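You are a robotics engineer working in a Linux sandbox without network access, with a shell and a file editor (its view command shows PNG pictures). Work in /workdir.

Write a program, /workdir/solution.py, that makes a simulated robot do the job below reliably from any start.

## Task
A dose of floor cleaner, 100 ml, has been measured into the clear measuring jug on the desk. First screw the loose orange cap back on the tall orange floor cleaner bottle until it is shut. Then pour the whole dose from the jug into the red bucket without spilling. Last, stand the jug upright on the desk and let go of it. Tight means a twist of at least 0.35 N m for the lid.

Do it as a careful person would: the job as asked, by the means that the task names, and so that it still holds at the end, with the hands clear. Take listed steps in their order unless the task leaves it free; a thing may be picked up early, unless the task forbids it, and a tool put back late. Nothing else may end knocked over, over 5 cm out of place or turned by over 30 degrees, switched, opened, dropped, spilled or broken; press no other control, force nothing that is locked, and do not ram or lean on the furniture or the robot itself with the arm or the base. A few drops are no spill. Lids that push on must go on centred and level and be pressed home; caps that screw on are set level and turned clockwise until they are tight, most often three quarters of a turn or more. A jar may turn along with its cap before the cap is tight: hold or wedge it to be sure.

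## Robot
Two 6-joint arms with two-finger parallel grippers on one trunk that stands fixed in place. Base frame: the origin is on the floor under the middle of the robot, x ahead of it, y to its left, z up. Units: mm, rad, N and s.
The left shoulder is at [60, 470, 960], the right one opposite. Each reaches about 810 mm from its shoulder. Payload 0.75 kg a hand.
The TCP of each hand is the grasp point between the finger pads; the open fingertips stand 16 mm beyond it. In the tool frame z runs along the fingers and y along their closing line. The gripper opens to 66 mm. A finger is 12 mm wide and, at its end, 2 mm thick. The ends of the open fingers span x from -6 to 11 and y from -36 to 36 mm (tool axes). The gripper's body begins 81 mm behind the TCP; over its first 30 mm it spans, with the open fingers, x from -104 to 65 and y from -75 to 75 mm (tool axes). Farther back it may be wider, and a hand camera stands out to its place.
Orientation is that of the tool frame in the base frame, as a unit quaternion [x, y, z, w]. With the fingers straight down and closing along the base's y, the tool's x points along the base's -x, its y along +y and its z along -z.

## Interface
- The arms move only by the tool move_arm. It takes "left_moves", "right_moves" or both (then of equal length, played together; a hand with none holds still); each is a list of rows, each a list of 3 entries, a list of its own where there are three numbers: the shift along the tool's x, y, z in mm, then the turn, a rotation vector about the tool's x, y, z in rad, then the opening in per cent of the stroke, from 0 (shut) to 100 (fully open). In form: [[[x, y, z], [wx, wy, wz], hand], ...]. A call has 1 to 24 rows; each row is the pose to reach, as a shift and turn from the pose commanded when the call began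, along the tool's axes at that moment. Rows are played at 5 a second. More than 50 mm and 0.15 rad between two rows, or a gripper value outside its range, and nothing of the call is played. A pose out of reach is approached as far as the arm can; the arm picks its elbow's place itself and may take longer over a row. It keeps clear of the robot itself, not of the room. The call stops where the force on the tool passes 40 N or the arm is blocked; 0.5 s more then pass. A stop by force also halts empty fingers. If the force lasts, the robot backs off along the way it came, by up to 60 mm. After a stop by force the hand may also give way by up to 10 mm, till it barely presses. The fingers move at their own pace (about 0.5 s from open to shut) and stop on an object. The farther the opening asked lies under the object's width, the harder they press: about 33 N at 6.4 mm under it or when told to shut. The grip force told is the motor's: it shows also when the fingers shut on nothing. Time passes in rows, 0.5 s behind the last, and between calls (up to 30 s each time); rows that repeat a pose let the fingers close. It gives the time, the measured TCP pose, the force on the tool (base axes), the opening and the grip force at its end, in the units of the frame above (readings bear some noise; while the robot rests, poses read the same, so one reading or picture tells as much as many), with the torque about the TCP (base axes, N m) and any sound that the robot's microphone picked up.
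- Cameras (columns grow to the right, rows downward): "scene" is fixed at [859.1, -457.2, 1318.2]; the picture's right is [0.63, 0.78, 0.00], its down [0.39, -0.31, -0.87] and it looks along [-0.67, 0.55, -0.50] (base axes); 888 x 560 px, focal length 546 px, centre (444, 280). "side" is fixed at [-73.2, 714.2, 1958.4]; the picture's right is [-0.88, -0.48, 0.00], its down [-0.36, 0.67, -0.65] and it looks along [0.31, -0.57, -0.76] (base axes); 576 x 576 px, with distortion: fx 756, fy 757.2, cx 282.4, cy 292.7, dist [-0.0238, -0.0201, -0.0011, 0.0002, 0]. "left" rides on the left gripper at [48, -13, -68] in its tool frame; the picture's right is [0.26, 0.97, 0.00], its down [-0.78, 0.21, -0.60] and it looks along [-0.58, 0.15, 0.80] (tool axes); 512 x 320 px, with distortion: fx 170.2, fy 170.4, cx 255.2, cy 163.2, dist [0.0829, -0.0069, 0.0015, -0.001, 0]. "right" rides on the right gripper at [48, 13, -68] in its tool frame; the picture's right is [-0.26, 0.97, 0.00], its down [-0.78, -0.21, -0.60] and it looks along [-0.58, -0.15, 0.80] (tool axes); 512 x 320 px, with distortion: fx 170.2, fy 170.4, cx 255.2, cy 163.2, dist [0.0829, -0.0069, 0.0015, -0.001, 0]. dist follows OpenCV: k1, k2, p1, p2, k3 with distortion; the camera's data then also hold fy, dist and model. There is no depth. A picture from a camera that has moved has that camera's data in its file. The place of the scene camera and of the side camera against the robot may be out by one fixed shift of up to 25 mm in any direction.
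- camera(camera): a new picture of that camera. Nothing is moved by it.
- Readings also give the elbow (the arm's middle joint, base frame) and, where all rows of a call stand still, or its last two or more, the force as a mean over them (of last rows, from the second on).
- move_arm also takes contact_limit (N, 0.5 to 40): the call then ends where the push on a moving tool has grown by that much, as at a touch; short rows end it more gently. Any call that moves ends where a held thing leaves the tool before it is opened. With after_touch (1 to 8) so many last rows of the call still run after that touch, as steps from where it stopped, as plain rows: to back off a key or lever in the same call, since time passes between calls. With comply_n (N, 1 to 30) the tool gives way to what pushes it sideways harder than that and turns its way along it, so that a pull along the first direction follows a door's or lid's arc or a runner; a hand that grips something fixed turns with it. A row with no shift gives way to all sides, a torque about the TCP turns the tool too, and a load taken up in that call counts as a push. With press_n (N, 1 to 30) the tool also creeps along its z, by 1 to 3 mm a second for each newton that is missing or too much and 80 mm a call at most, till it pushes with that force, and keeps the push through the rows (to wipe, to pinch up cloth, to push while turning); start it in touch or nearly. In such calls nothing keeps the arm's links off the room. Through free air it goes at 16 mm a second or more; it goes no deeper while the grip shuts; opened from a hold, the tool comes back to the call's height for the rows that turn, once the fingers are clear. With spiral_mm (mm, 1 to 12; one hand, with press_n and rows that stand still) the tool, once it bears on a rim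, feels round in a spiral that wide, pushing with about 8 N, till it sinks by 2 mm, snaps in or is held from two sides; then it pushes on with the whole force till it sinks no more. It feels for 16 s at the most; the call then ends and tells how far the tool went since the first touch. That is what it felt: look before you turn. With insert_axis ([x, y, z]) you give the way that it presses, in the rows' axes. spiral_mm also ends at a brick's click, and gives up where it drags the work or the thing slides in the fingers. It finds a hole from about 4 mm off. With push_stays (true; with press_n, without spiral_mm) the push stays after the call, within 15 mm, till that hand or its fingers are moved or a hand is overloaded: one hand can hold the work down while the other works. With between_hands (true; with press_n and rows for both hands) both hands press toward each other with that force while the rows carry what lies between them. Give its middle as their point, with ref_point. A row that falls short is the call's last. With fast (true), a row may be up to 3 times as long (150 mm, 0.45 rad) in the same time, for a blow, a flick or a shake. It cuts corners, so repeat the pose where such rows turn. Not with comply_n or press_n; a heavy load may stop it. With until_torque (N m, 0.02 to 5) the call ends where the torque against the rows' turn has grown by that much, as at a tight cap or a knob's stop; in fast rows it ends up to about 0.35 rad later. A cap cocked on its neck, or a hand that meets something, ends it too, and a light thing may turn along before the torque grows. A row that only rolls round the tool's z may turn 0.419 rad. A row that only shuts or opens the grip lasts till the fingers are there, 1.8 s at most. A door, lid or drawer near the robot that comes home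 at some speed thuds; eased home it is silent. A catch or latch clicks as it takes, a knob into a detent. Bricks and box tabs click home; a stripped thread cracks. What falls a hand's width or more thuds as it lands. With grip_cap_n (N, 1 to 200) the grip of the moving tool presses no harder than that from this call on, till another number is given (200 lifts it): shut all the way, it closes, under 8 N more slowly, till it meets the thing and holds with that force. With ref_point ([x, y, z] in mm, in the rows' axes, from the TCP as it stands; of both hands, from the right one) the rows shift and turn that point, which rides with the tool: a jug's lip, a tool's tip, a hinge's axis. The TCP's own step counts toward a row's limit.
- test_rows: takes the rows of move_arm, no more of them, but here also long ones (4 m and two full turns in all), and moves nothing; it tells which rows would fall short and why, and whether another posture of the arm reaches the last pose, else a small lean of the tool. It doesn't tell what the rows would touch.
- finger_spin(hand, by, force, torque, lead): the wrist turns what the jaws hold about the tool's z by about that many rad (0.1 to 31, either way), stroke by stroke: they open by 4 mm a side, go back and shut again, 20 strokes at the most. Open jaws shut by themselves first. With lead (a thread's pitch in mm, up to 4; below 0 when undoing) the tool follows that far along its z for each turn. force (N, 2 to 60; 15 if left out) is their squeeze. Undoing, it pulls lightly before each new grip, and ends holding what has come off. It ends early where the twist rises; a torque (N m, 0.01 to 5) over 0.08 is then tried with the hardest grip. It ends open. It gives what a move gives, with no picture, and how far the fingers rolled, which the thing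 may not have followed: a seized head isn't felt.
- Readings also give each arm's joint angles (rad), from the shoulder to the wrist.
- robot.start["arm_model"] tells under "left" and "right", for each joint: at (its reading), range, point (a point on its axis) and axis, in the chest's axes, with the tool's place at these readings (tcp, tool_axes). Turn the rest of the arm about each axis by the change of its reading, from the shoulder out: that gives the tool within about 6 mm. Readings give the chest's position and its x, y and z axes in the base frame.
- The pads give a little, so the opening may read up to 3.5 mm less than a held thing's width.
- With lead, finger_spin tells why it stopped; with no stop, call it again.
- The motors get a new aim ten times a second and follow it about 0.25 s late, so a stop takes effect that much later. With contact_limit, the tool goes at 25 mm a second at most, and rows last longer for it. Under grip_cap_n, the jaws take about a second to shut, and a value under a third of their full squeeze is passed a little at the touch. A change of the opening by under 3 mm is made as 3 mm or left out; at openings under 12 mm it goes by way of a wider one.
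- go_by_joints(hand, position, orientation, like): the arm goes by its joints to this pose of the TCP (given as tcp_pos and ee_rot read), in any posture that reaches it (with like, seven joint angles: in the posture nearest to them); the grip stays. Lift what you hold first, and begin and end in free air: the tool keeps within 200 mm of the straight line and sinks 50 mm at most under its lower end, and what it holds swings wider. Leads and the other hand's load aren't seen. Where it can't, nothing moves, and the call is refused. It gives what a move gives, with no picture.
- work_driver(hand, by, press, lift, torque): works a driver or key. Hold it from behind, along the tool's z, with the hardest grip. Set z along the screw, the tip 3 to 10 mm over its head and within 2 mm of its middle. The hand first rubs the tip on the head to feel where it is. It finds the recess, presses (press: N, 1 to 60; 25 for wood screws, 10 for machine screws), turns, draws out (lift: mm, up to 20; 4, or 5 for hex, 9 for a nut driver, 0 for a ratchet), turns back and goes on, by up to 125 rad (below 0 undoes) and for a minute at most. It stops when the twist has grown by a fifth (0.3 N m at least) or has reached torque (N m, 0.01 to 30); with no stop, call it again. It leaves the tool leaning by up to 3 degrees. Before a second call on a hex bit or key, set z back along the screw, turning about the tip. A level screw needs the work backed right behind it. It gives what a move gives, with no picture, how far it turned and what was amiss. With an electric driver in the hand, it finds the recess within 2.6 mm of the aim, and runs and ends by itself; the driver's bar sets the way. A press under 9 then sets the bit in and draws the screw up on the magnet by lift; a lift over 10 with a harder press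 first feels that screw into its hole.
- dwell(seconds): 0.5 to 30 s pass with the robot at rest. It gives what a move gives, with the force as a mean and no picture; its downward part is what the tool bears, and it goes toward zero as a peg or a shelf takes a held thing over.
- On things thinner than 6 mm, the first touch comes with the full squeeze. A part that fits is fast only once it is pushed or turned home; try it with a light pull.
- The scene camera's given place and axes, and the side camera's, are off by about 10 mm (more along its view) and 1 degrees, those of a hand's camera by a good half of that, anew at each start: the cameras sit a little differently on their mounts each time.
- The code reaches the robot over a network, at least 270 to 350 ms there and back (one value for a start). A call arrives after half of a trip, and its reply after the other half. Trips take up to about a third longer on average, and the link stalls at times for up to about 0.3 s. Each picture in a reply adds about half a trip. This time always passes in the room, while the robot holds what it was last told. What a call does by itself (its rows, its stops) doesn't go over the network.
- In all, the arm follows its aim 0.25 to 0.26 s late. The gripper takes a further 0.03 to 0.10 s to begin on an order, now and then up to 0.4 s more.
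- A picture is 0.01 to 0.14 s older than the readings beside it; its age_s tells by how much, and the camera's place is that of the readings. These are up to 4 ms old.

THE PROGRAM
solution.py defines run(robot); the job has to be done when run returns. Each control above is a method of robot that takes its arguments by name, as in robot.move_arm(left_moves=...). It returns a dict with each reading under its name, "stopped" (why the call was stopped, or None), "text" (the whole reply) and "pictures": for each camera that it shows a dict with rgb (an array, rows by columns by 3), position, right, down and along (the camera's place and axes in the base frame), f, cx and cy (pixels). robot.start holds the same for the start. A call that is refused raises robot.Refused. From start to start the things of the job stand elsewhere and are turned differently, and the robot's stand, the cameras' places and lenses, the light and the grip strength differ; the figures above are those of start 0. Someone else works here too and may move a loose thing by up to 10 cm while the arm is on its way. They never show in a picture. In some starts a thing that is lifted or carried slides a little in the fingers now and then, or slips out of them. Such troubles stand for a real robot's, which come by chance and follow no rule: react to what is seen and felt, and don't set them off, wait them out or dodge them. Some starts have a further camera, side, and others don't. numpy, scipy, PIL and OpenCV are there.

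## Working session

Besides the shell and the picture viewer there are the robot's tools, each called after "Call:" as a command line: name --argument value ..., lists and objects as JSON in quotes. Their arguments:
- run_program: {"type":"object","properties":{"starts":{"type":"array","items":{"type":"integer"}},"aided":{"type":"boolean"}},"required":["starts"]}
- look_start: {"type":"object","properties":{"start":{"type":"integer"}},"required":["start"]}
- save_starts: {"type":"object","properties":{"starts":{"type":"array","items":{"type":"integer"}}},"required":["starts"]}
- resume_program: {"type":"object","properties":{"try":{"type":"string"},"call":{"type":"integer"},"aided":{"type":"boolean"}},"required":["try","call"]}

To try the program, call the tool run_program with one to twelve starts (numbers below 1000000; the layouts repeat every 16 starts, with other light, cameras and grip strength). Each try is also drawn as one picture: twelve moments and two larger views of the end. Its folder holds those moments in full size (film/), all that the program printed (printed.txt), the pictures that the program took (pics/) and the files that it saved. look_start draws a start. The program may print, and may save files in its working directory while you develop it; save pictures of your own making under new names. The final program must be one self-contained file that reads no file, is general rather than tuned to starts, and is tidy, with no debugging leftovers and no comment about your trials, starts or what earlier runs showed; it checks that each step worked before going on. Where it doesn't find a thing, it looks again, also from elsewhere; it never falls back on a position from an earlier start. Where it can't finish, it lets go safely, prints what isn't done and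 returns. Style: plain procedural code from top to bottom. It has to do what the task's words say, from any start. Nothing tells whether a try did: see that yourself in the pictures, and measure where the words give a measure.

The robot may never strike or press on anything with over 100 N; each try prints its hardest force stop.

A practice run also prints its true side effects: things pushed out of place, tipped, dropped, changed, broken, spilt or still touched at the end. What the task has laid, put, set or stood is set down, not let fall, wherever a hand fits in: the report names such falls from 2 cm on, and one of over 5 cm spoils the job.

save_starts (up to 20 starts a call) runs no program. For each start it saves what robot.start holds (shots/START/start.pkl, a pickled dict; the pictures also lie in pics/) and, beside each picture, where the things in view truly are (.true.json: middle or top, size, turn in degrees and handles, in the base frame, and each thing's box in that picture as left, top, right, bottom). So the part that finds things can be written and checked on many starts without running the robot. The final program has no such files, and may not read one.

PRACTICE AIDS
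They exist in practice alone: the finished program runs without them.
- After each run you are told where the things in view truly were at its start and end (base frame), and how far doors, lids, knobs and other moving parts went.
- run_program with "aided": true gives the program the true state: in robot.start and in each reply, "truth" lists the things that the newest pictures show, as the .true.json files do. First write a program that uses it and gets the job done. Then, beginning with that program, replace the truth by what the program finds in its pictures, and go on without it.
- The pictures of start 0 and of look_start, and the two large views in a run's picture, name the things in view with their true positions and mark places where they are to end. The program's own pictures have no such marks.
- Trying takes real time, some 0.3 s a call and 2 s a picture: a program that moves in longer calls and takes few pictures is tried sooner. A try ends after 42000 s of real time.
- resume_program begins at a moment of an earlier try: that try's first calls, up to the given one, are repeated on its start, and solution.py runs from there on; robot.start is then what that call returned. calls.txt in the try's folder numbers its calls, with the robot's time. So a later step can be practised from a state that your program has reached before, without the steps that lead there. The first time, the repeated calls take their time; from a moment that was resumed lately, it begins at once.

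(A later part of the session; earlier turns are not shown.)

View /workdir/dev/scene0.png

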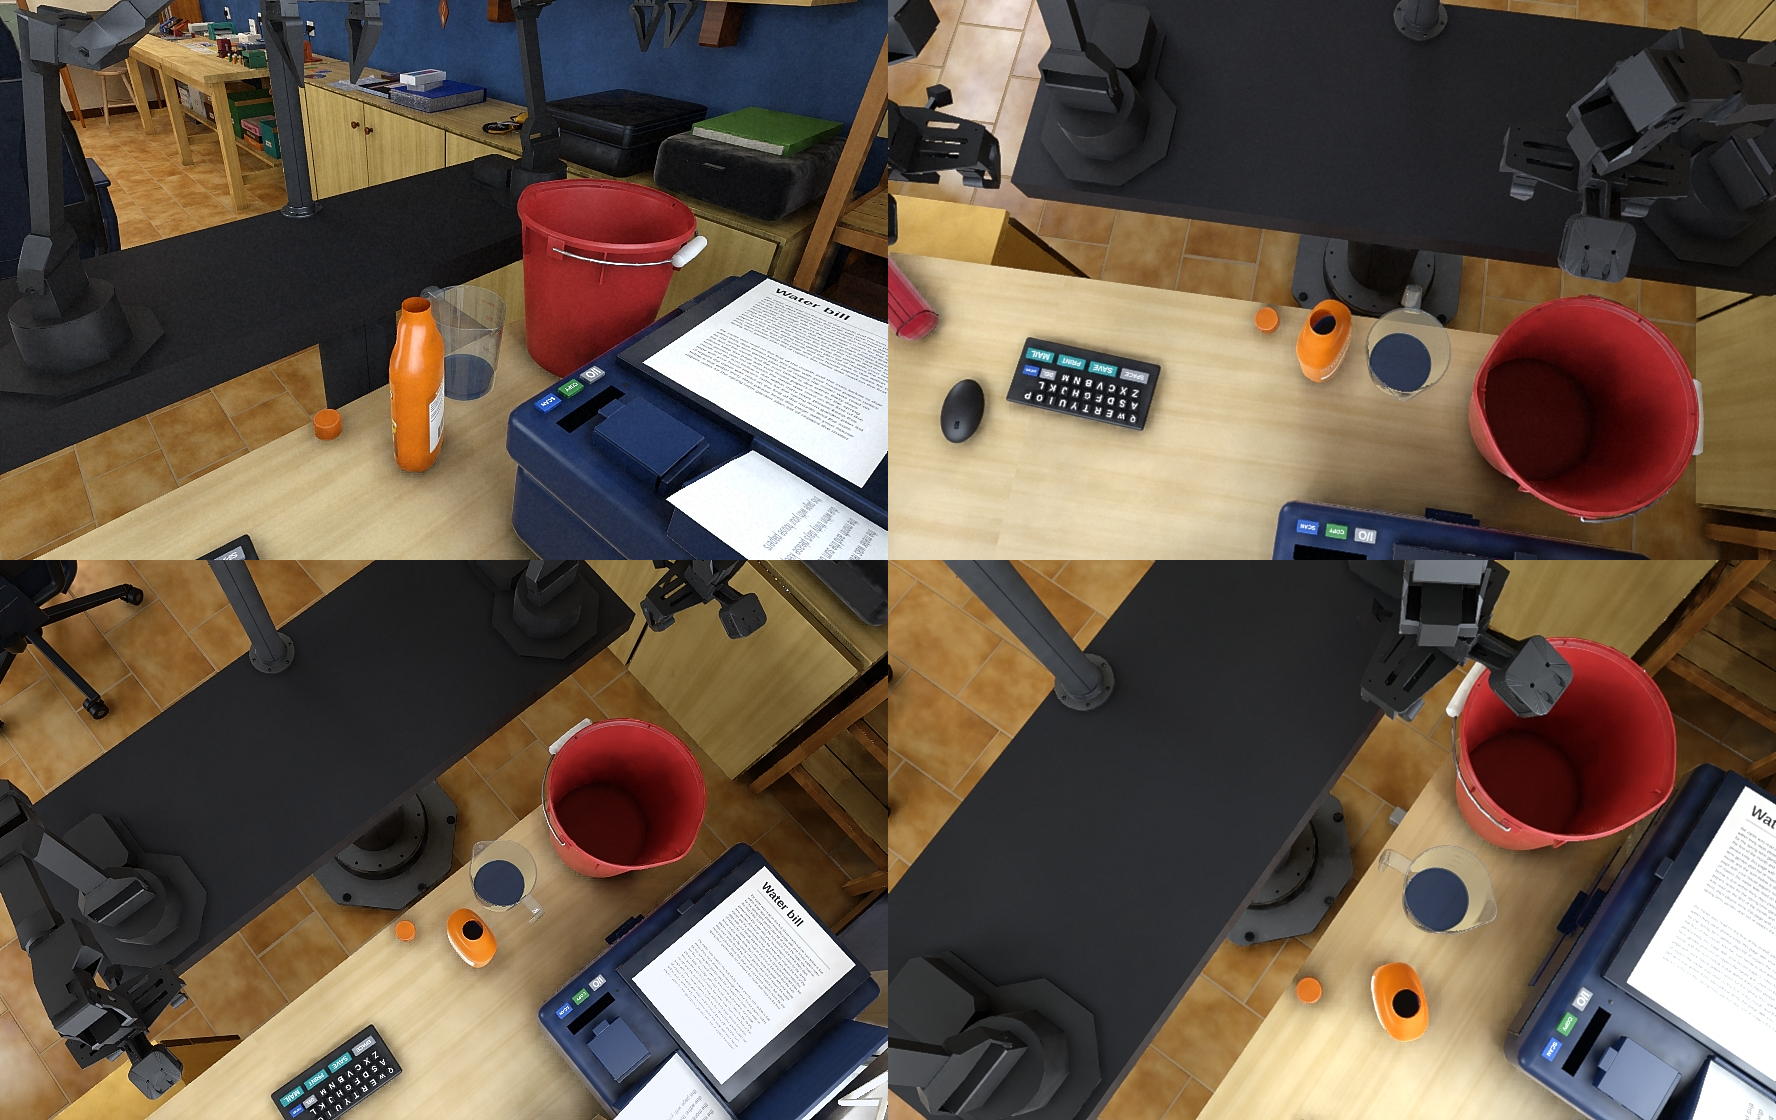

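View /workdir/dev/scene1.png

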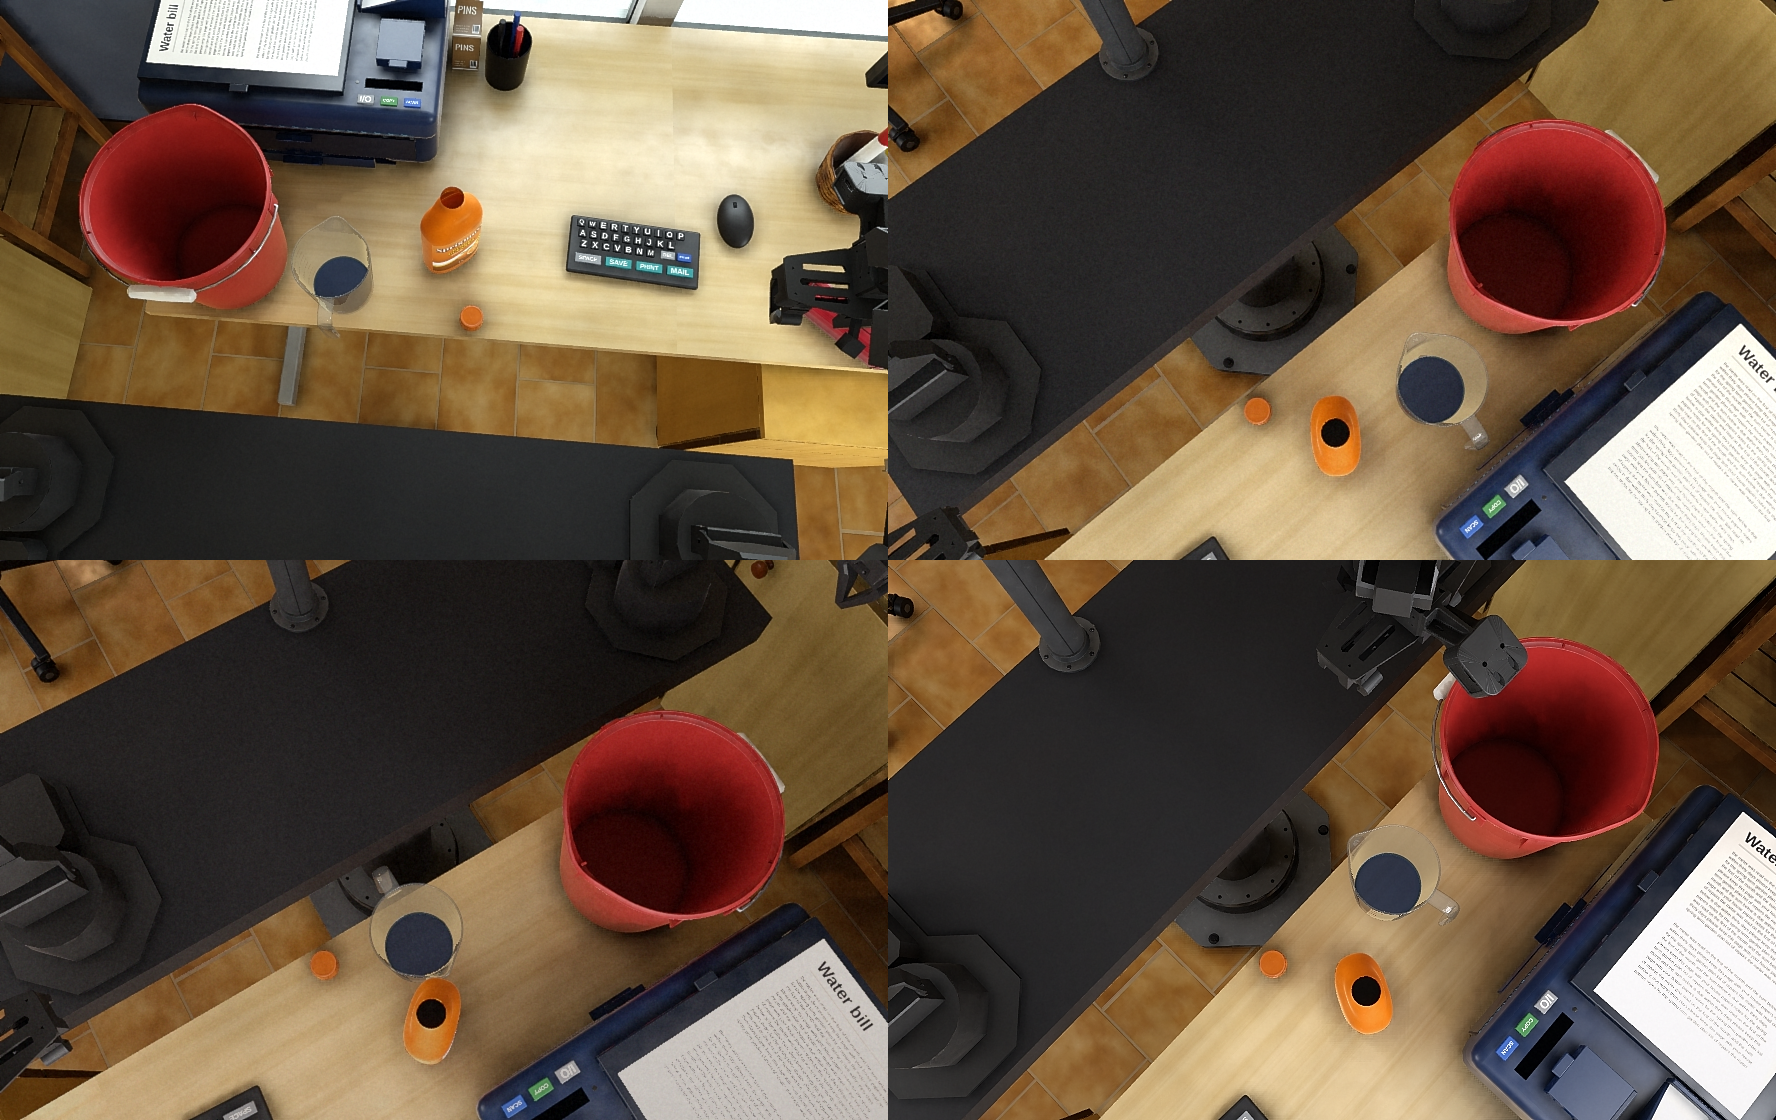

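View /workdir/dev/scene2.png

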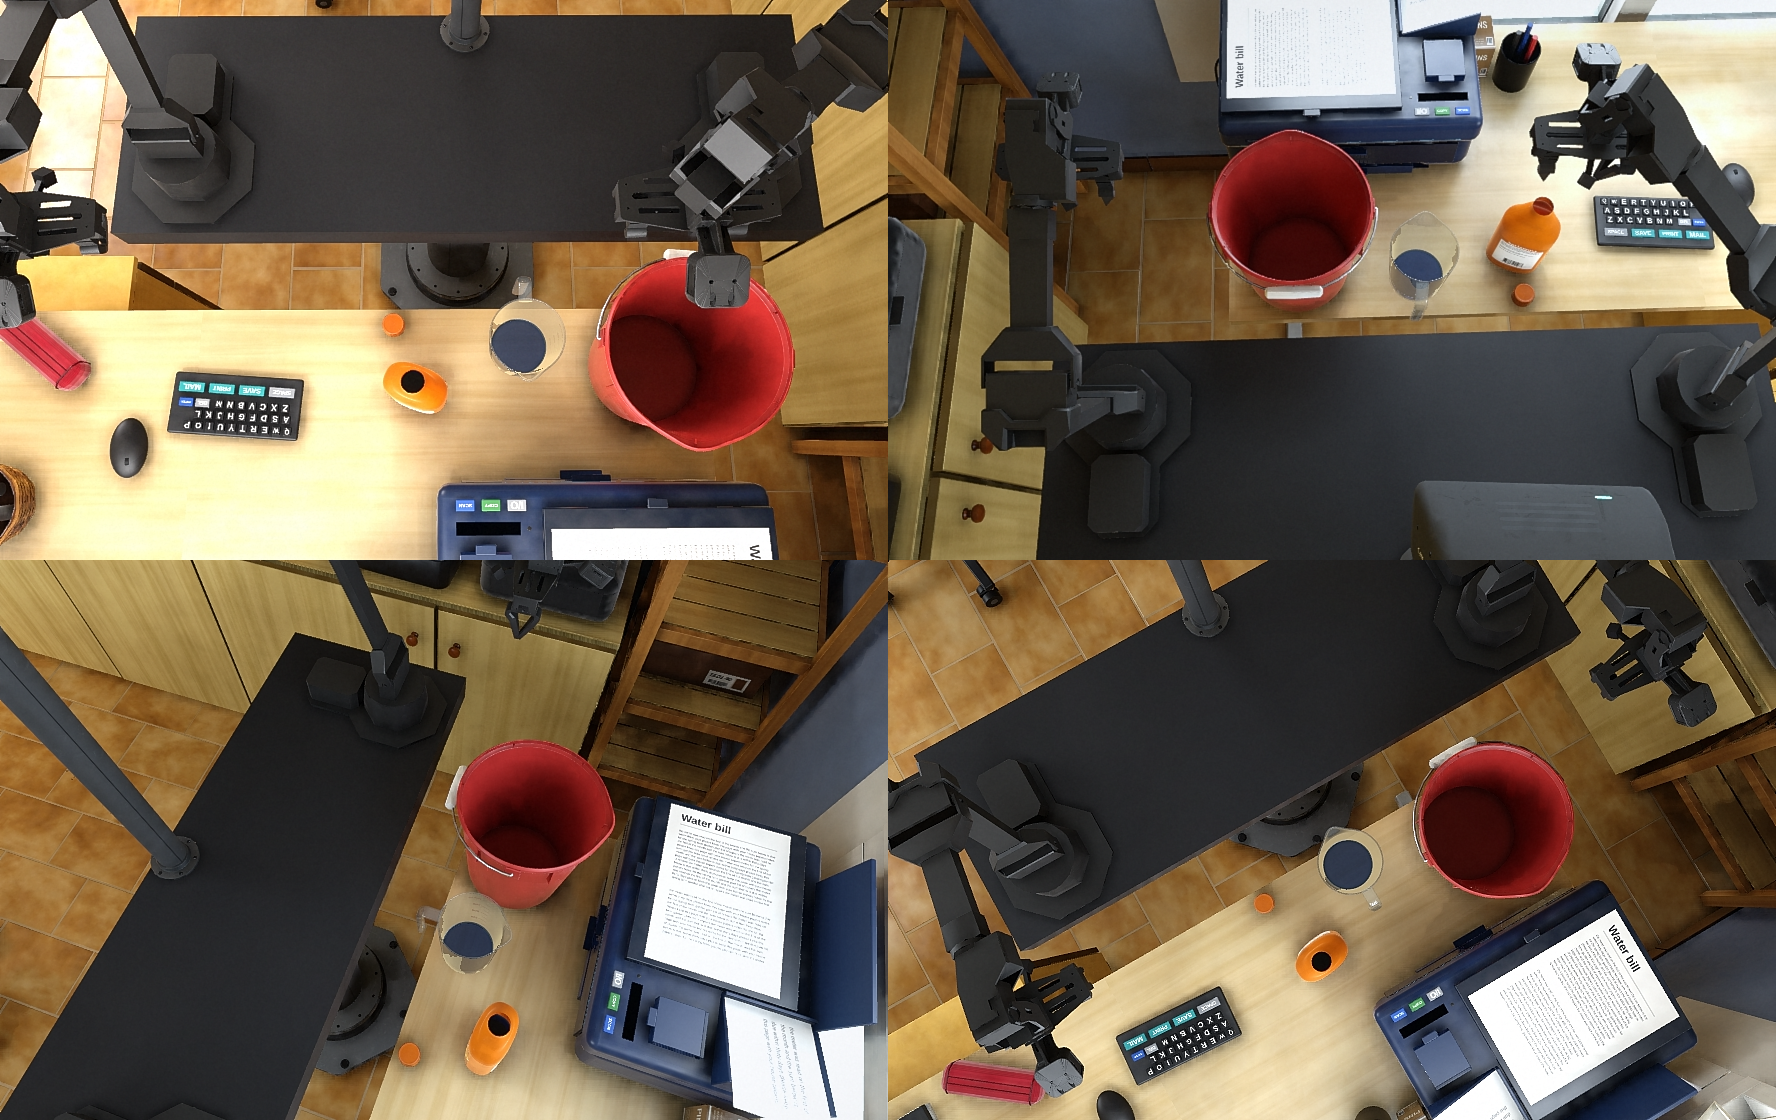

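View /workdir/dev/scene3.png

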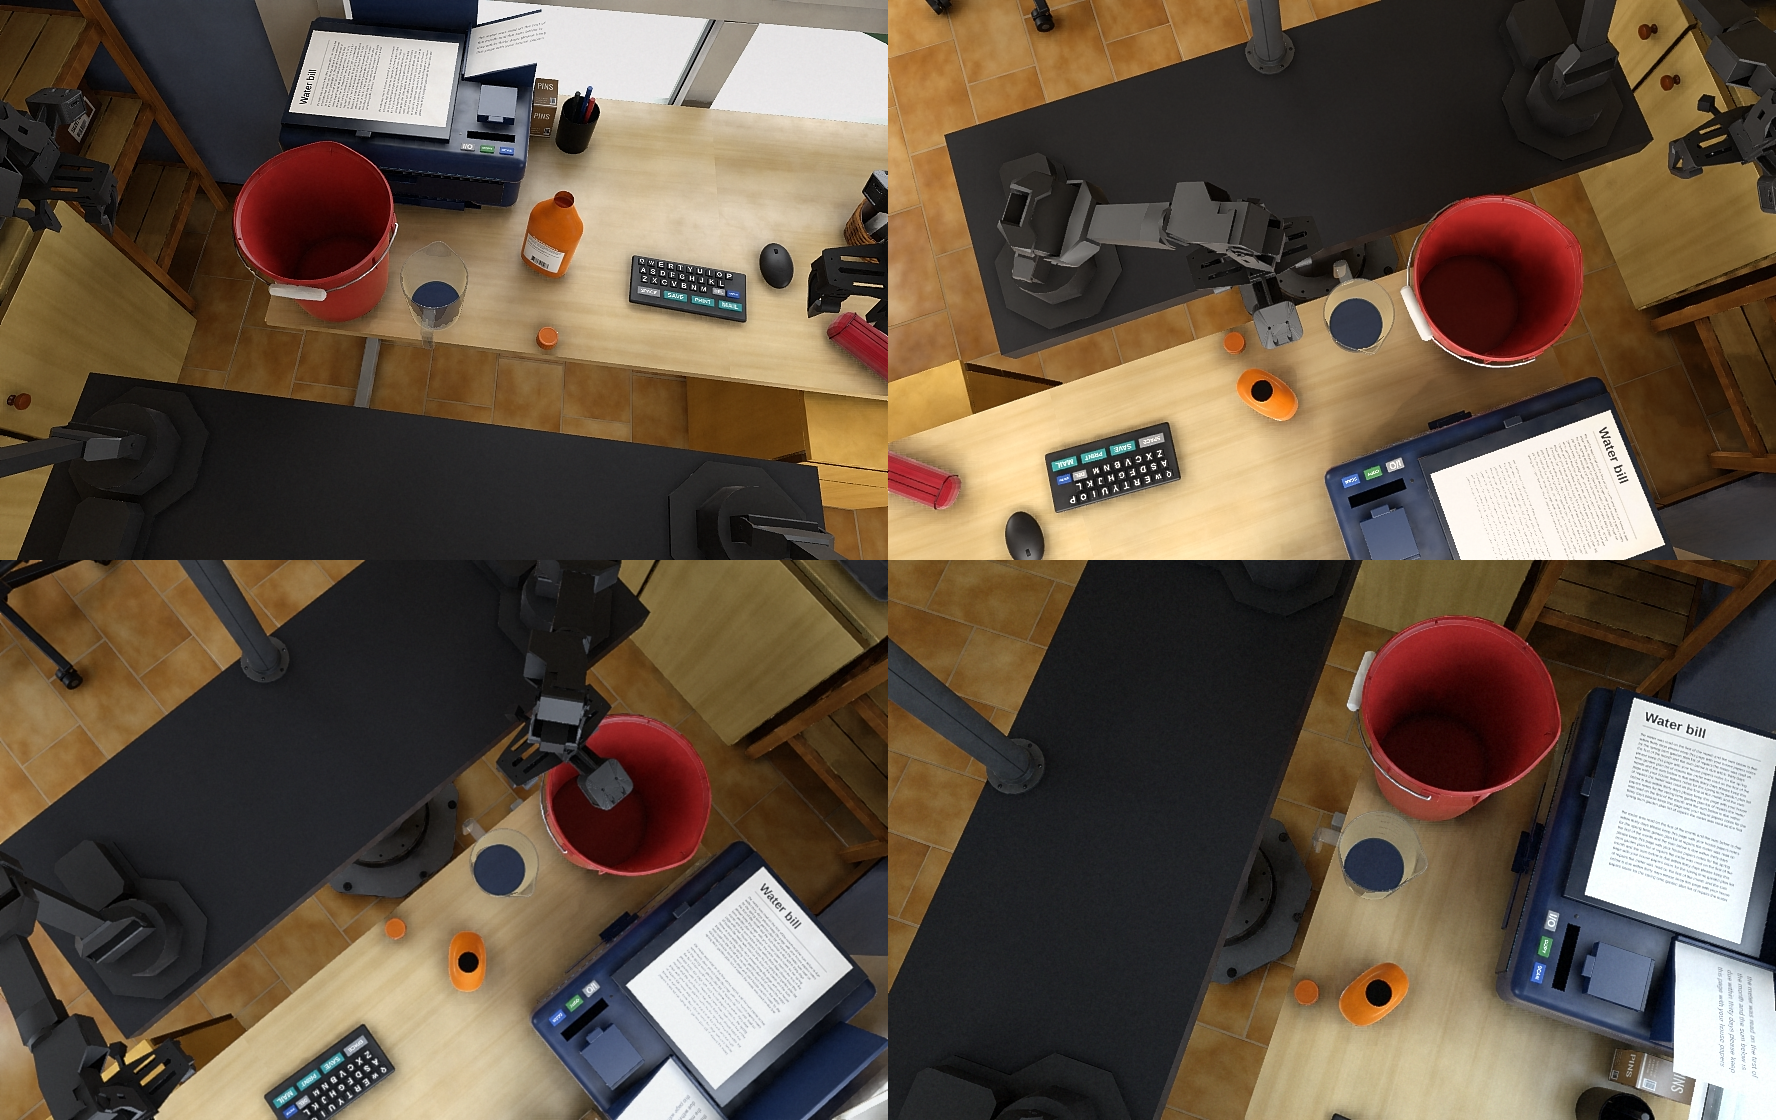

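```bash
cd /workdir; python3 -c "
import cv2,numpy as np,json
tiles=[]
for s,c in [(0,'scene'),(1,'side'),(3,'side'),(5,'side'),(2,'side'),(10,'side')]:
    im=cv2.imread(f'shots/{s}/pics/000_{c}.png'); t=json.load(open(f'shots/{s}/pics/000_{c}.true.json'))
    b=np.array([x['box'] for x in t['things'] if x['name'] in('measuring jug','cleaner bottle')])
    cx=(b[:,0].min()+b[:,2].max())//2; cy=(b[:,1].min()+b[:,3].max())//2
    p=cv2.getRectSubPix(im,(210,210),(float(cx),float(cy)))
    tiles.append(cv2.resize(p,None,fx=2.7,fy=2.7,interpolation=cv2.INTER_CUBIC))
cv2.imwrite('dev/v.png',np.vstack([np.hstack(tiles[:3]),np.hstack(tiles[3:])]))
"
```

```text
(no output)
```

View /workdir/dev/v.png

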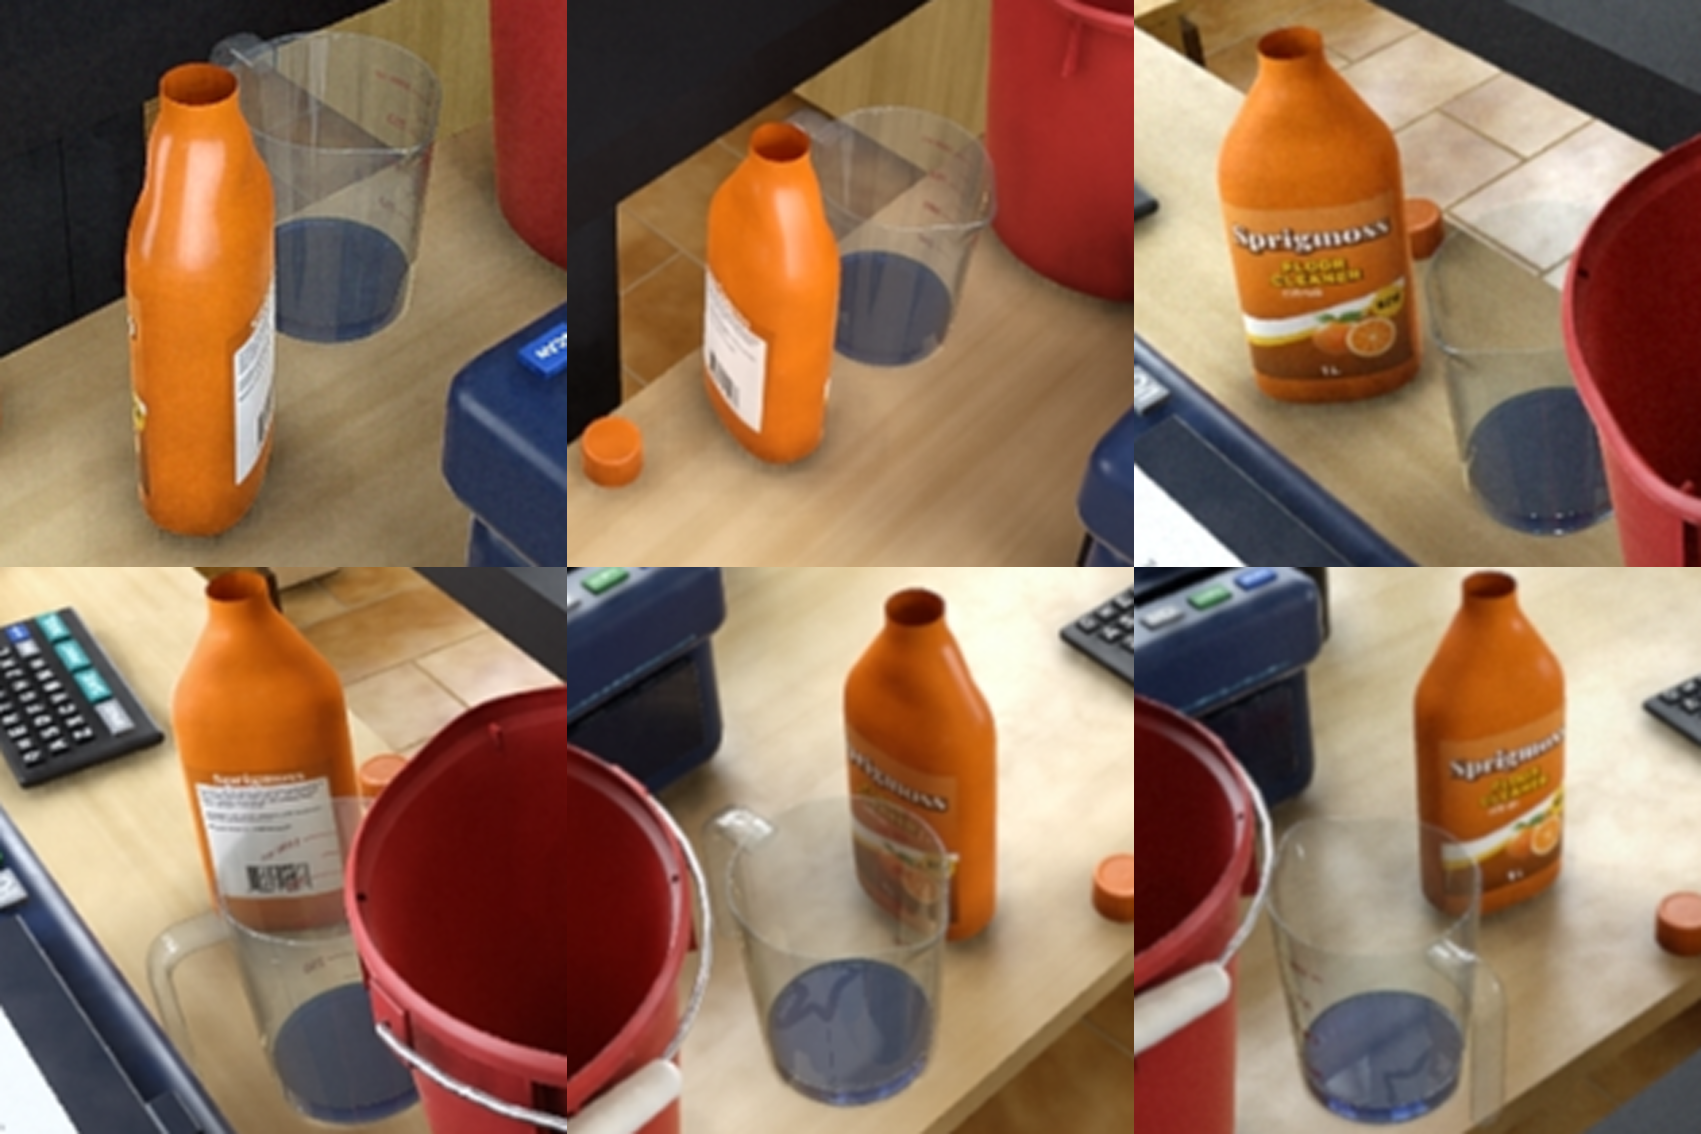

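```bash
mkdir -p /workdir/dev && cd /workdir && cat > dev/base.py <<'EOF'
import pickle
import numpy as np
import cv2
from scipy.spatial.transform import Rotation as Rot
from scipy.optimize import least_squares

np.set_printoptions(precision=2, suppress=True, linewidth=170)
UP = np.array([0.0, 0.0, 1.0])

def unit(v):
    v = np.asarray(v, float)
    return v / np.linalg.norm(v)

def rotv(v):
    return Rot.from_rotvec(v).as_matrix()

def logv(R):
    return Rot.from_matrix(R).as_rotvec()

def tool_frame(z, x):
    z = unit(z); x = unit(np.asarray(x, float) - z * np.dot(x, z))
    return np.column_stack([x, np.cross(z, x), z])

def down_frame(yaw, lean=0.0):
    """fingers down, camera side (tool x) toward -heading; lean tips fingers toward heading"""
    h = np.array([np.cos(yaw), np.sin(yaw), 0])
    return tool_frame(-UP * np.cos(lean) + h * np.sin(lean), -h * np.cos(lean) - UP * np.sin(lean))

def pose(r, hand):
    return np.array(r[hand + '_tcp_pos'], float), Rot.from_quat(r[hand + '_ee_rot']).as_matrix()

class Log:
    def __init__(self, robot):
        self.r = robot; self.start = robot.start; self.Refused = robot.Refused; self.n = 0
        self.f = open('log.pkl', 'wb'); pickle.dump(('start', {}, robot.start), self.f)
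    def __getattr__(self, name):
        fn = getattr(self.r, name)
        def call(**kw):
            out = fn(**kw); self.n += 1
            pickle.dump((name, kw, out), self.f); self.f.flush()
            return out
        return call

CMD = {}

def goto(robot, hand, p, R, like=None):
    kw = dict(hand=hand, position=[float(v) for v in p], orientation=[float(v) for v in Rot.from_matrix(R).as_quat()])
    if like is not None: kw['like'] = [float(v) for v in like]
    r = robot.go_by_joints(**kw)
    CMD[hand] = (np.array(p, float), R)
    return r

def move(robot, hand, p, R, grip, step=40, turn=0.12, hold=0, **kw):
    p0, R0 = CMD[hand]
    p = np.asarray(p, float)
    w = logv(R0.T @ R)
    n = int(max(1, np.ceil(np.linalg.norm(p - p0) / step), np.ceil(np.linalg.norm(w) / turn)))
    way = [(p0 + (p - p0) * k / n, R0 @ rotv(w * k / n)) for k in range(1, n + 1)]
    way += [way[-1]] * hold
    while way:
        part, way = way[:24], way[24:]
        p0, R0 = CMD[hand]
        rows = [[(R0.T @ (a - p0)).tolist(), logv(R0.T @ b).tolist(), float(grip)] for a, b in part]
        r = robot.move_arm(**{hand + '_moves': rows}, **kw)
        CMD[hand] = part[-1]
        if r['stopped']:
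            CMD[hand] = pose(r, hand)
            break
    return r

def show(tag, r, hand):
    p, R = pose(r, hand)
    print(tag, 't', r['t'], 'p', p, 'dp', p - CMD[hand][0], 'dR', np.degrees(logv(R @ CMD[hand][1].T)), 'F', r[hand + '_force'], 'T', r[hand + '_wrist_torque'], 'w', r[hand + '_gripper_width'], 'g', r[hand + '_grip_force'], r['stopped'])
EOF
cat > dev/e1.py <<'EOF'
def run(robot):
    robot = Log(robot)
    r = robot.start
    for h in ('left', 'right'): CMD[h] = pose(r, h)
    print(r['truth'] if 'truth' in r else None)
    r = goto(robot, 'right', [300, -200, 1080], down_frame(0.8)); print(r['text']); show('a', r, 'right')
    r = robot.camera(camera='right'); print(r['text'], r.keys())
    r = move(robot, 'right', [320, -170, 900], down_frame(0.8), 100); print(r['text'], r.keys(), r['pictures'].keys()); show('b', r, 'right')
    print(r.get('truth'))
    r = robot.test_rows(right_moves=[[[0, 0, -100], [0, 0, 0], 100], [[-400, 0, -100], [0, 0, 0], 100]]); print(r)
    r = move(robot, 'right', [320, -170, 900], down_frame(0.8), 50); show('c', r, 'right')
    r = move(robot, 'right', [320, -170, 900], down_frame(0.8), 0); show('c', r, 'right')
    r = move(robot, 'right', [320, -200, 1050], down_frame(0.8), 100); show('c', r, 'right')
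    r = move(robot, 'right', [357, -79, 1020], down_frame(0.8), 100); show('c', r, 'right')
    r = move(robot, 'right', [300, -400, 1100], down_frame(0.8), 100); show('c', r, 'right')
    r = goto(robot, 'left', [265, 40, 1080], down_frame(0)); show('l', r, 'left')
    r = move(robot, 'left', [265, 40, 980], down_frame(0), 100); show('l', r, 'left')
    r = move(robot, 'left', [265, 40, 910], down_frame(0), 100); show('l', r, 'left')
    r = robot.camera(camera='side'); r = robot.camera(camera='scene')
EOF
cat dev/base.py dev/e1.py > solution.py
```

```text
(no output)
```

Call:
run_program --starts '[1]' --aided true

```text
start 1: the program ran to its end; ended at 18 s after 14 calls; force stops 0; side effects: none; picture: runs/002_start1/film.png
truly, at the start (base frame, mm): cleaner bottle middle [357.0, -79.0, 854.0], turned 162.0 degrees; measuring jug middle [345.0, 40.0, 802.0], turned 180.0 degrees; bucket middle [414.0, 252.0, 862.0], turned -179.0 degrees; office desk top [400.0, 80.0, 730.0], turned -90.0 degrees; bucket handle middle [411.0, 376.0, 968.0], turned to 93.0 degrees (shut 93.0, open -93.0); keyboard print key middle [431.0, -474.0, 746.0], slid to -0.0 (shut 0.0, open 2.0); keyboard mail key middle [428.0, -526.0, 746.0], slid to -0.0 (shut 0.0, open 2.0); keyboard save key middle [435.0, -422.0, 746.0], slid to -0.0 (shut 0.0, open 2.0); keyboard m key middle [457.0, -477.0, 746.0], slid to -0.0 (shut 0.0, open 2.0); keyboard n key middle [458.0, -458.0, 746.0], slid to -0.0 (shut 0.0, open 2.0); keyboard back key middle [455.0, -506.0, 746.0], slid to -0.0 (shut 0.0, open 2.0); keyboard b key middle [460.0, -439.0, 746.0], slid to -0.0 (shut 0.0, open 2.0); keyboard enter key middle [453.0, -534.0, 746.0], slid to -0.0 (shut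 0.0, open 2.0); keyboard v key middle [461.0, -420.0, 746.0], slid to -0.0 (shut 0.0, open 2.0); keyboard space key middle [438.0, -370.0, 746.0], slid to -0.0 (shut 0.0, open 2.0); keyboard c key middle [462.0, -401.0, 746.0], slid to -0.0 (shut 0.0, open 2.0)
truly, at the end (base frame, mm): cleaner bottle middle [357.0, -79.0, 854.0], turned 162.0 degrees; measuring jug middle [345.0, 40.0, 802.0], turned 180.0 degrees; bucket middle [414.0, 252.0, 862.0], turned -179.0 degrees; office desk top [400.0, 80.0, 730.0], turned -90.0 degrees; lid middle [320.0, -180.0, 742.0], turned -90.0 degrees; printer power key middle [607.0, 10.0, 922.0], slid to -0.0 (shut 0.0, open 2.0); printer output flap middle [586.0, 135.0, 814.0], turned to 0.0 degrees (shut 0.0, open 90.0); printer copy key middle [607.0, -26.0, 922.0], slid to -0.0 (shut 0.0, open 2.0); printer scan key middle [607.0, -62.0, 922.0], slid to -0.0 (shut 0.0, open 2.0); bucket handle middle [411.0, 376.0, 968.0], turned to 93.0 degrees (shut 93.0, open -93.0); keyboard save key middle [435.0, -422.0, 746.0], slid to -0.0 (shut 0.0, open 2.0); keyboard space key middle [438.0, -370.0, 746.0], slid to -0.0 (shut 0.0, open 2.0); keyboard print key middle [431.0, -474.0, 746.0], slid to -0.0 (shut 0.0, open 2.0); keyboard c key middle [462.0, -401.0, 746.0], slid to -0.0 (shut 0.0, open 2.0); keyboard v key middle [461.0, -420.0, 746.0], slid to -0.0 (shut 0.0, open 2.0); keyboard x key middle [464.0, -382.0, 746.0], slid to -0.0 (shut 0.0, open 2.0)
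truly, parts that move: bucket handle turns from 93 (shut) to -93 (open) degrees: 93 at the start, 93 to 93 on the way, 93 at the end; keyboard print key slides from 0 (shut) to 2 (open) mm: -0 at the start, -0 to -0 on the way, -0 at the end; keyboard mail key slides from 0 (shut) to 2 (open) mm: -0 at the start, -0 to -0 on the way, -0 at the end; keyboard save key slides from 0 (shut) to 2 (open) mm: -0 at the start, -0 to -0 on the way, -0 at the end; keyboard m key slides from 0 (shut) to 2 (open) mm: -0 at the start, -0 to -0 on the way, -0 at the end; keyboard n key slides from 0 (shut) to 2 (open) mm: -0 at the start, -0 to -0 on the way, -0 at the end; keyboard back key slides from 0 (shut) to 2 (open) mm: -0 at the start, -0 to -0 on the way, -0 at the end; keyboard b key slides from 0 (shut) to 2 (open) mm: -0 at the start, -0 to -0 on the way, -0 at the end
.0], 'handles': [[464.0, -382.0, 749.0]], 'moves': 'slides', 'axis': [0.0, 0.0, -1.0], 'now': -0.0, 'shut_open': [0.0, 2.0]}, {'name': 'keyboard q key', 'centre': [504.0, -358.0, 746.0], 'handles': [[504.0, -358.0, 749.0]], 'moves': 'slides', 'axis': [0.0, 0.0, -1.0], 'now': -0.0, 'shut_open': [0.0, 2.0]}, {'name': 'keyboard s key', 'centre': [483.0, -379.0, 746.0], 'handles': [[483.0, -379.0, 749.0]], 'moves': 'slides', 'axis': [0.0, 0.0, -1.0], 'now': -0.0, 'shut_open': [0.0, 2.0]}, {'name': 'printer scan key', 'centre': [607.0, -62.0, 922.0], 'handles': [[607.0, -62.0, 925.0]], 'moves': 'slides', 'axis': [0.0, 0.0, -1.0], 'now': -0.0, 'shut_open': [0.0, 2.0]}, {'name': 'keyboard c key', 'centre': [462.0, -401.0, 746.0], 'handles': [[462.0, -401.0, 749.0]], 'moves': 'slides', 'axis': [0.0, 0.0, -1.0], 'now': -0.0, 'shut_open': [0.0, 2.0]}, {'name': 'keyboard w key', 'centre': [502.0, -377.0, 746.0], 'handles':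 [[502.0, -377.0, 749.0]], 'moves': 'slides', 'axis': [0.0, 0.0, -1.0], 'now': -0.0, 'shut_open': [0.0, 2.0]}, {'name': 'keyboard save key', 'centre': [435.0, -422.0, 746.0], 'handles': [[435.0, -422.0, 749.0]], 'moves': 'slides', 'axis': [0.0, 0.0, -1.0], 'now': -0.0, 'shut_open': [0.0, 2.0]}, {'name': 'keyboard d key', 'centre': [482.0, -398.0, 746.0], 'handles': [[482.0, -398.0, 749.0]], 'moves': 'slides', 'axis': [0.0, 0.0, -1.0], 'now': -0.0, 'shut_open': [0.0, 2.0]}], 'pictures': {}}
c t 5.6 p [ 319.5 -171.4  898.5] dp [-0.5 -1.4 -1.5] dR [-0.39  0.33  0.17] F [-1.4, -3.7, 2.5] T [0.07, -0.1, 0.06] w 33.1 g 0.1 None
c t 6.8 p [ 319.2 -171.6  897.4] dp [-0.8 -1.6 -2.6] dR [-0.24  0.27  0.17] F [3.9, 4.9, 5.5] T [-0.33, 0.25, 0.02] w 0.0 g 25.6 None
c t 8.4 p [ 319.6 -199.4 1032.7] dp [ -0.4   0.6 -17.3] dR [-1.83  1.96  0.06] F [-1.8, 0.1, -8.6] T [0.22, -0.24, -0.05] w 65.9 g 0.0 None
c t 10.0 p [ 356.9  -83.3 1010.5] dp [-0.1 -4.3 -9.5] dR [-0.63  0.61  0.21] F [-14.3, -19.0, -9.5] T [0.32, -0.23, 0.03] w 65.9 g 0.0 None
c t 12.7 p [ 305.7 -395.8 1095.1] dp [ 5.7  4.2 -4.9] dR [-0.1   0.83  0.06] F [11.7, 3.1, 6.5] T [0.16, -0.37, -0.03] w 65.9 g 0.1 None
l t 14.0 p [ 266.4   41.5 1079.5] dp [ 1.4  1.5 -0.5] dR [0.11 0.11 0.  ] F [2.3, -2.7, 6.5] T [0.43, 0.07, 0.0] w 65.9 g 0.1 None
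l t 15.4 p [266.2  39.3 962.8] dp [  1.2  -0.7 -17.2] dR [2.41 1.15 0.  ] F [8.6, -18.8, 3.0] T [0.32, 0.15, 0.04] w 65.9 g 0.0 None
l t 16.7 p [265.6  40.3 909.4] dp [ 0.6  0.3 -0.6] dR [0.46 0.34 0.  ] F [1.4, -2.0, 6.8] T [0.33, 0.16, -0.01] w 65.9 g 0.0 None
```

```bash
cd /workdir; ls runs runs/002_start1 runs/002_start1/pics; cut -c1-260 runs/002_start1/printed.txt | head -70; cat runs/002_start1/calls.txt | cut -c1-200
```

```text
runs:
002_start1

runs/002_start1:
calls.txt
film
film.png
log.pkl
pics
printed.txt
solution.py

runs/002_start1/pics:
000_left.json
000_left.png
000_right.json
000_right.png
000_scene.json
000_scene.png
000_side.json
000_side.png
002_right.json
002_right.png
015_side.json
015_side.png
016_scene.json
016_scene.png
[{'name': 'cleaner bottle', 'centre': [357.0, -79.0, 854.0], 'size': [100.0, 62.0, 248.0], 'yaw': 162.0, 'tilt': 0, 'foot_top_z': [730.0, 978.0]}, {'name': 'measuring jug', 'centre': [345.0, 40.0, 802.0], 'size': [173.0, 120.0, 145.0], 'yaw': 180.0, 'tilt': 0,
t: 1.8
left_tcp_pos: [252.0, 144.2, 1202.5]
left_ee_rot: [0.0, 1.0, 0.003, -0.003]
left_force: [-2.0, 3.7, -5.5]
left_wrist_torque: [-0.21, -0.01, -0.06]
left_gripper_width: 65.9
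left_grip_force: 0.0
left_joint angles: [1.038, 0.241, 0.0, 0.745, 0.002, 2.164, 1.038]
left_elbow: [125.9, 358.2, 1236.9]
right_tcp_pos: [298.4, -202.8, 1075.1]
right_ee_rot: [-0.387, 0.922, -0.006, -0.011]
right_force: [-9.4, -11.7, -7.7]
right_wrist_torque: [-0.28, 0.33, 0.05]
right_gripper_width: 65.9
right_grip_force: 0.0
right_joint angles: [0.841, 0.012, 0.0, 1.506, 0.0, 1.648, 0.045]
right_elbow: [101.8, -423.0, 1258.9]
chest position: [-0.1, 0.1, 959.9]
chest axes: [[1.0, 0.0, 0.0], [0.0, 1.0, 0.0], [0.0, 0.0, 1.0]]
a t 1.8 p [ 298.4 -202.8 1075.1] dp [-1.6 -2.8 -4.9] dR [-1.12  0.89 -0.3 ] F [-9.4, -11.7, -7.7] T [-0.28, 0.33, 0.05] w 65.9 g 0.0 None
taken dict_keys(['stopped', 'text', 'taken', 'truth', 'pictures'])
t: 4.1
left_tcp_pos: [252.0, 144.3, 1202.7]
left_ee_rot: [0.0, 1.0, 0.003, -0.003]
left_force: [-1.5, 3.4, -4.2]
left_wrist_torque: [-0.19, -0.03, -0.06]
left_gripper_width: 65.9
left_grip_force: 0.0
left_joint angles: [1.038, 0.241, 0.0, 0.745, 0.002, 2.164, 1.038]
left_elbow: [125.9, 358.2, 1236.9]
right_tcp_pos: [320.7, -172.2, 901.5]
right_ee_rot: [-0.39, 0.921, -0.001, -0.002]
right_force: [3.4, 2.4, 6.6]
right_wrist_torque: [-0.3, 0.24, 0.04]
right_gripper_width: 65.9
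right_grip_force: 0.1
right_joint angles: [0.852, 0.241, 0.0, 1.801, 0.002, 1.105, 0.049]
right_elbow: [145.0, -372.9, 1237.1]
right joints allow a turn about the tool's z of: [2.967, -2.967]
chest position: [-0.1, 0.1, 959.9]
chest axes: [[1.0, 0.0, 0.0], [0.0, 1.0, 0.0], [0.0, 0.0, 1.0]] dict_keys(['stopped', 'text', 't', 'left_tcp_pos', 'left_ee_rot', 'left_force', 'left_wrist_torque', 'left_gripper_width', 'left_grip_force', 'left_joint angles', 'left_elbow', 'right_tcp_pos', 'r
b t 4.1 p [ 320.7 -172.2  901.5] dp [ 0.7 -2.2  1.5] dR [-0.19  0.17  0.06] F [3.4, 2.4, 6.6] T [-0.3, 0.24, 0.04] w 65.9 g 0.1 None
[{'name': 'cleaner bottle', 'centre': [357.0, -79.0, 854.0], 'size': [100.0, 62.0, 248.0], 'yaw': 162.0, 'tilt': 0, 'foot_top_z': [730.0, 978.0]}, {'name': 'measuring jug', 'centre': [345.0, 40.0, 802.0], 'size': [173.0, 120.0, 145.0], 'yaw': 180.0, 'tilt': 0,
{'stopped': None, 'text': 'right hand would fall short: row 2 (row 2: the arm is stretched; short by 241.0 mm and 0.0 rad; no clear posture reaches the last pose from here)', 'right hand would fall short': 'row 2 (row 2: the arm is stretched; short by 241.0 mm
c t 5.6 p [ 319.5 -171.4  898.5] dp [-0.5 -1.4 -1.5] dR [-0.39  0.33  0.17] F [-1.4, -3.7, 2.5] T [0.07, -0.1, 0.06] w 33.1 g 0.1 None
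c t 6.8 p [ 319.2 -171.6  897.4] dp [-0.8 -1.6 -2.6] dR [-0.24  0.27  0.17] F [3.9, 4.9, 5.5] T [-0.33, 0.25, 0.02] w 0.0 g 25.6 None
c t 8.4 p [ 319.6 -199.4 1032.7] dp [ -0.4   0.6 -17.3] dR [-1.83  1.96  0.06] F [-1.8, 0.1, -8.6] T [0.22, -0.24, -0.05] w 65.9 g 0.0 None
c t 10.0 p [ 356.9  -83.3 1010.5] dp [-0.1 -4.3 -9.5] dR [-0.63  0.61  0.21] F [-14.3, -19.0, -9.5] T [0.32, -0.23, 0.03] w 65.9 g 0.0 None
c t 12.7 p [ 305.7 -395.8 1095.1] dp [ 5.7  4.2 -4.9] dR [-0.1   0.83  0.06] F [11.7, 3.1, 6.5] T [0.16, -0.37, -0.03] w 65.9 g 0.1 None
l t 14.0 p [ 266.4   41.5 1079.5] dp [ 1.4  1.5 -0.5] dR [0.11 0.11 0.  ] F [2.3, -2.7, 6.5] T [0.43, 0.07, 0.0] w 65.9 g 0.1 None
l t 15.4 p [266.2  39.3 962.8] dp [  1.2  -0.7 -17.2] dR [2.41 1.15 0.  ] F [8.6, -18.8, 3.0] T [0.32, 0.15, 0.04] w 65.9 g 0.0 None
l t 16.7 p [265.6  40.3 909.4] dp [ 0.6  0.3 -0.6] dR [0.46 0.34 0.  ] F [1.4, -2.0, 6.8] T [0.33, 0.16, -0.01] w 65.9 g 0.0 None
1 1.8 s go_by_joints
2 2.1 s camera
3 4.1 s move_arm
4 4.4 s test_rows
5 5.6 s move_arm
6 6.8 s move_arm
7 8.4 s move_arm
8 10.0 s move_arm
9 12.7 s move_arm
10 14.0 s go_by_joints
11 15.4 s move_arm
12 16.7 s move_arm
13 17.0 s camera
14 17.5 s camera
```

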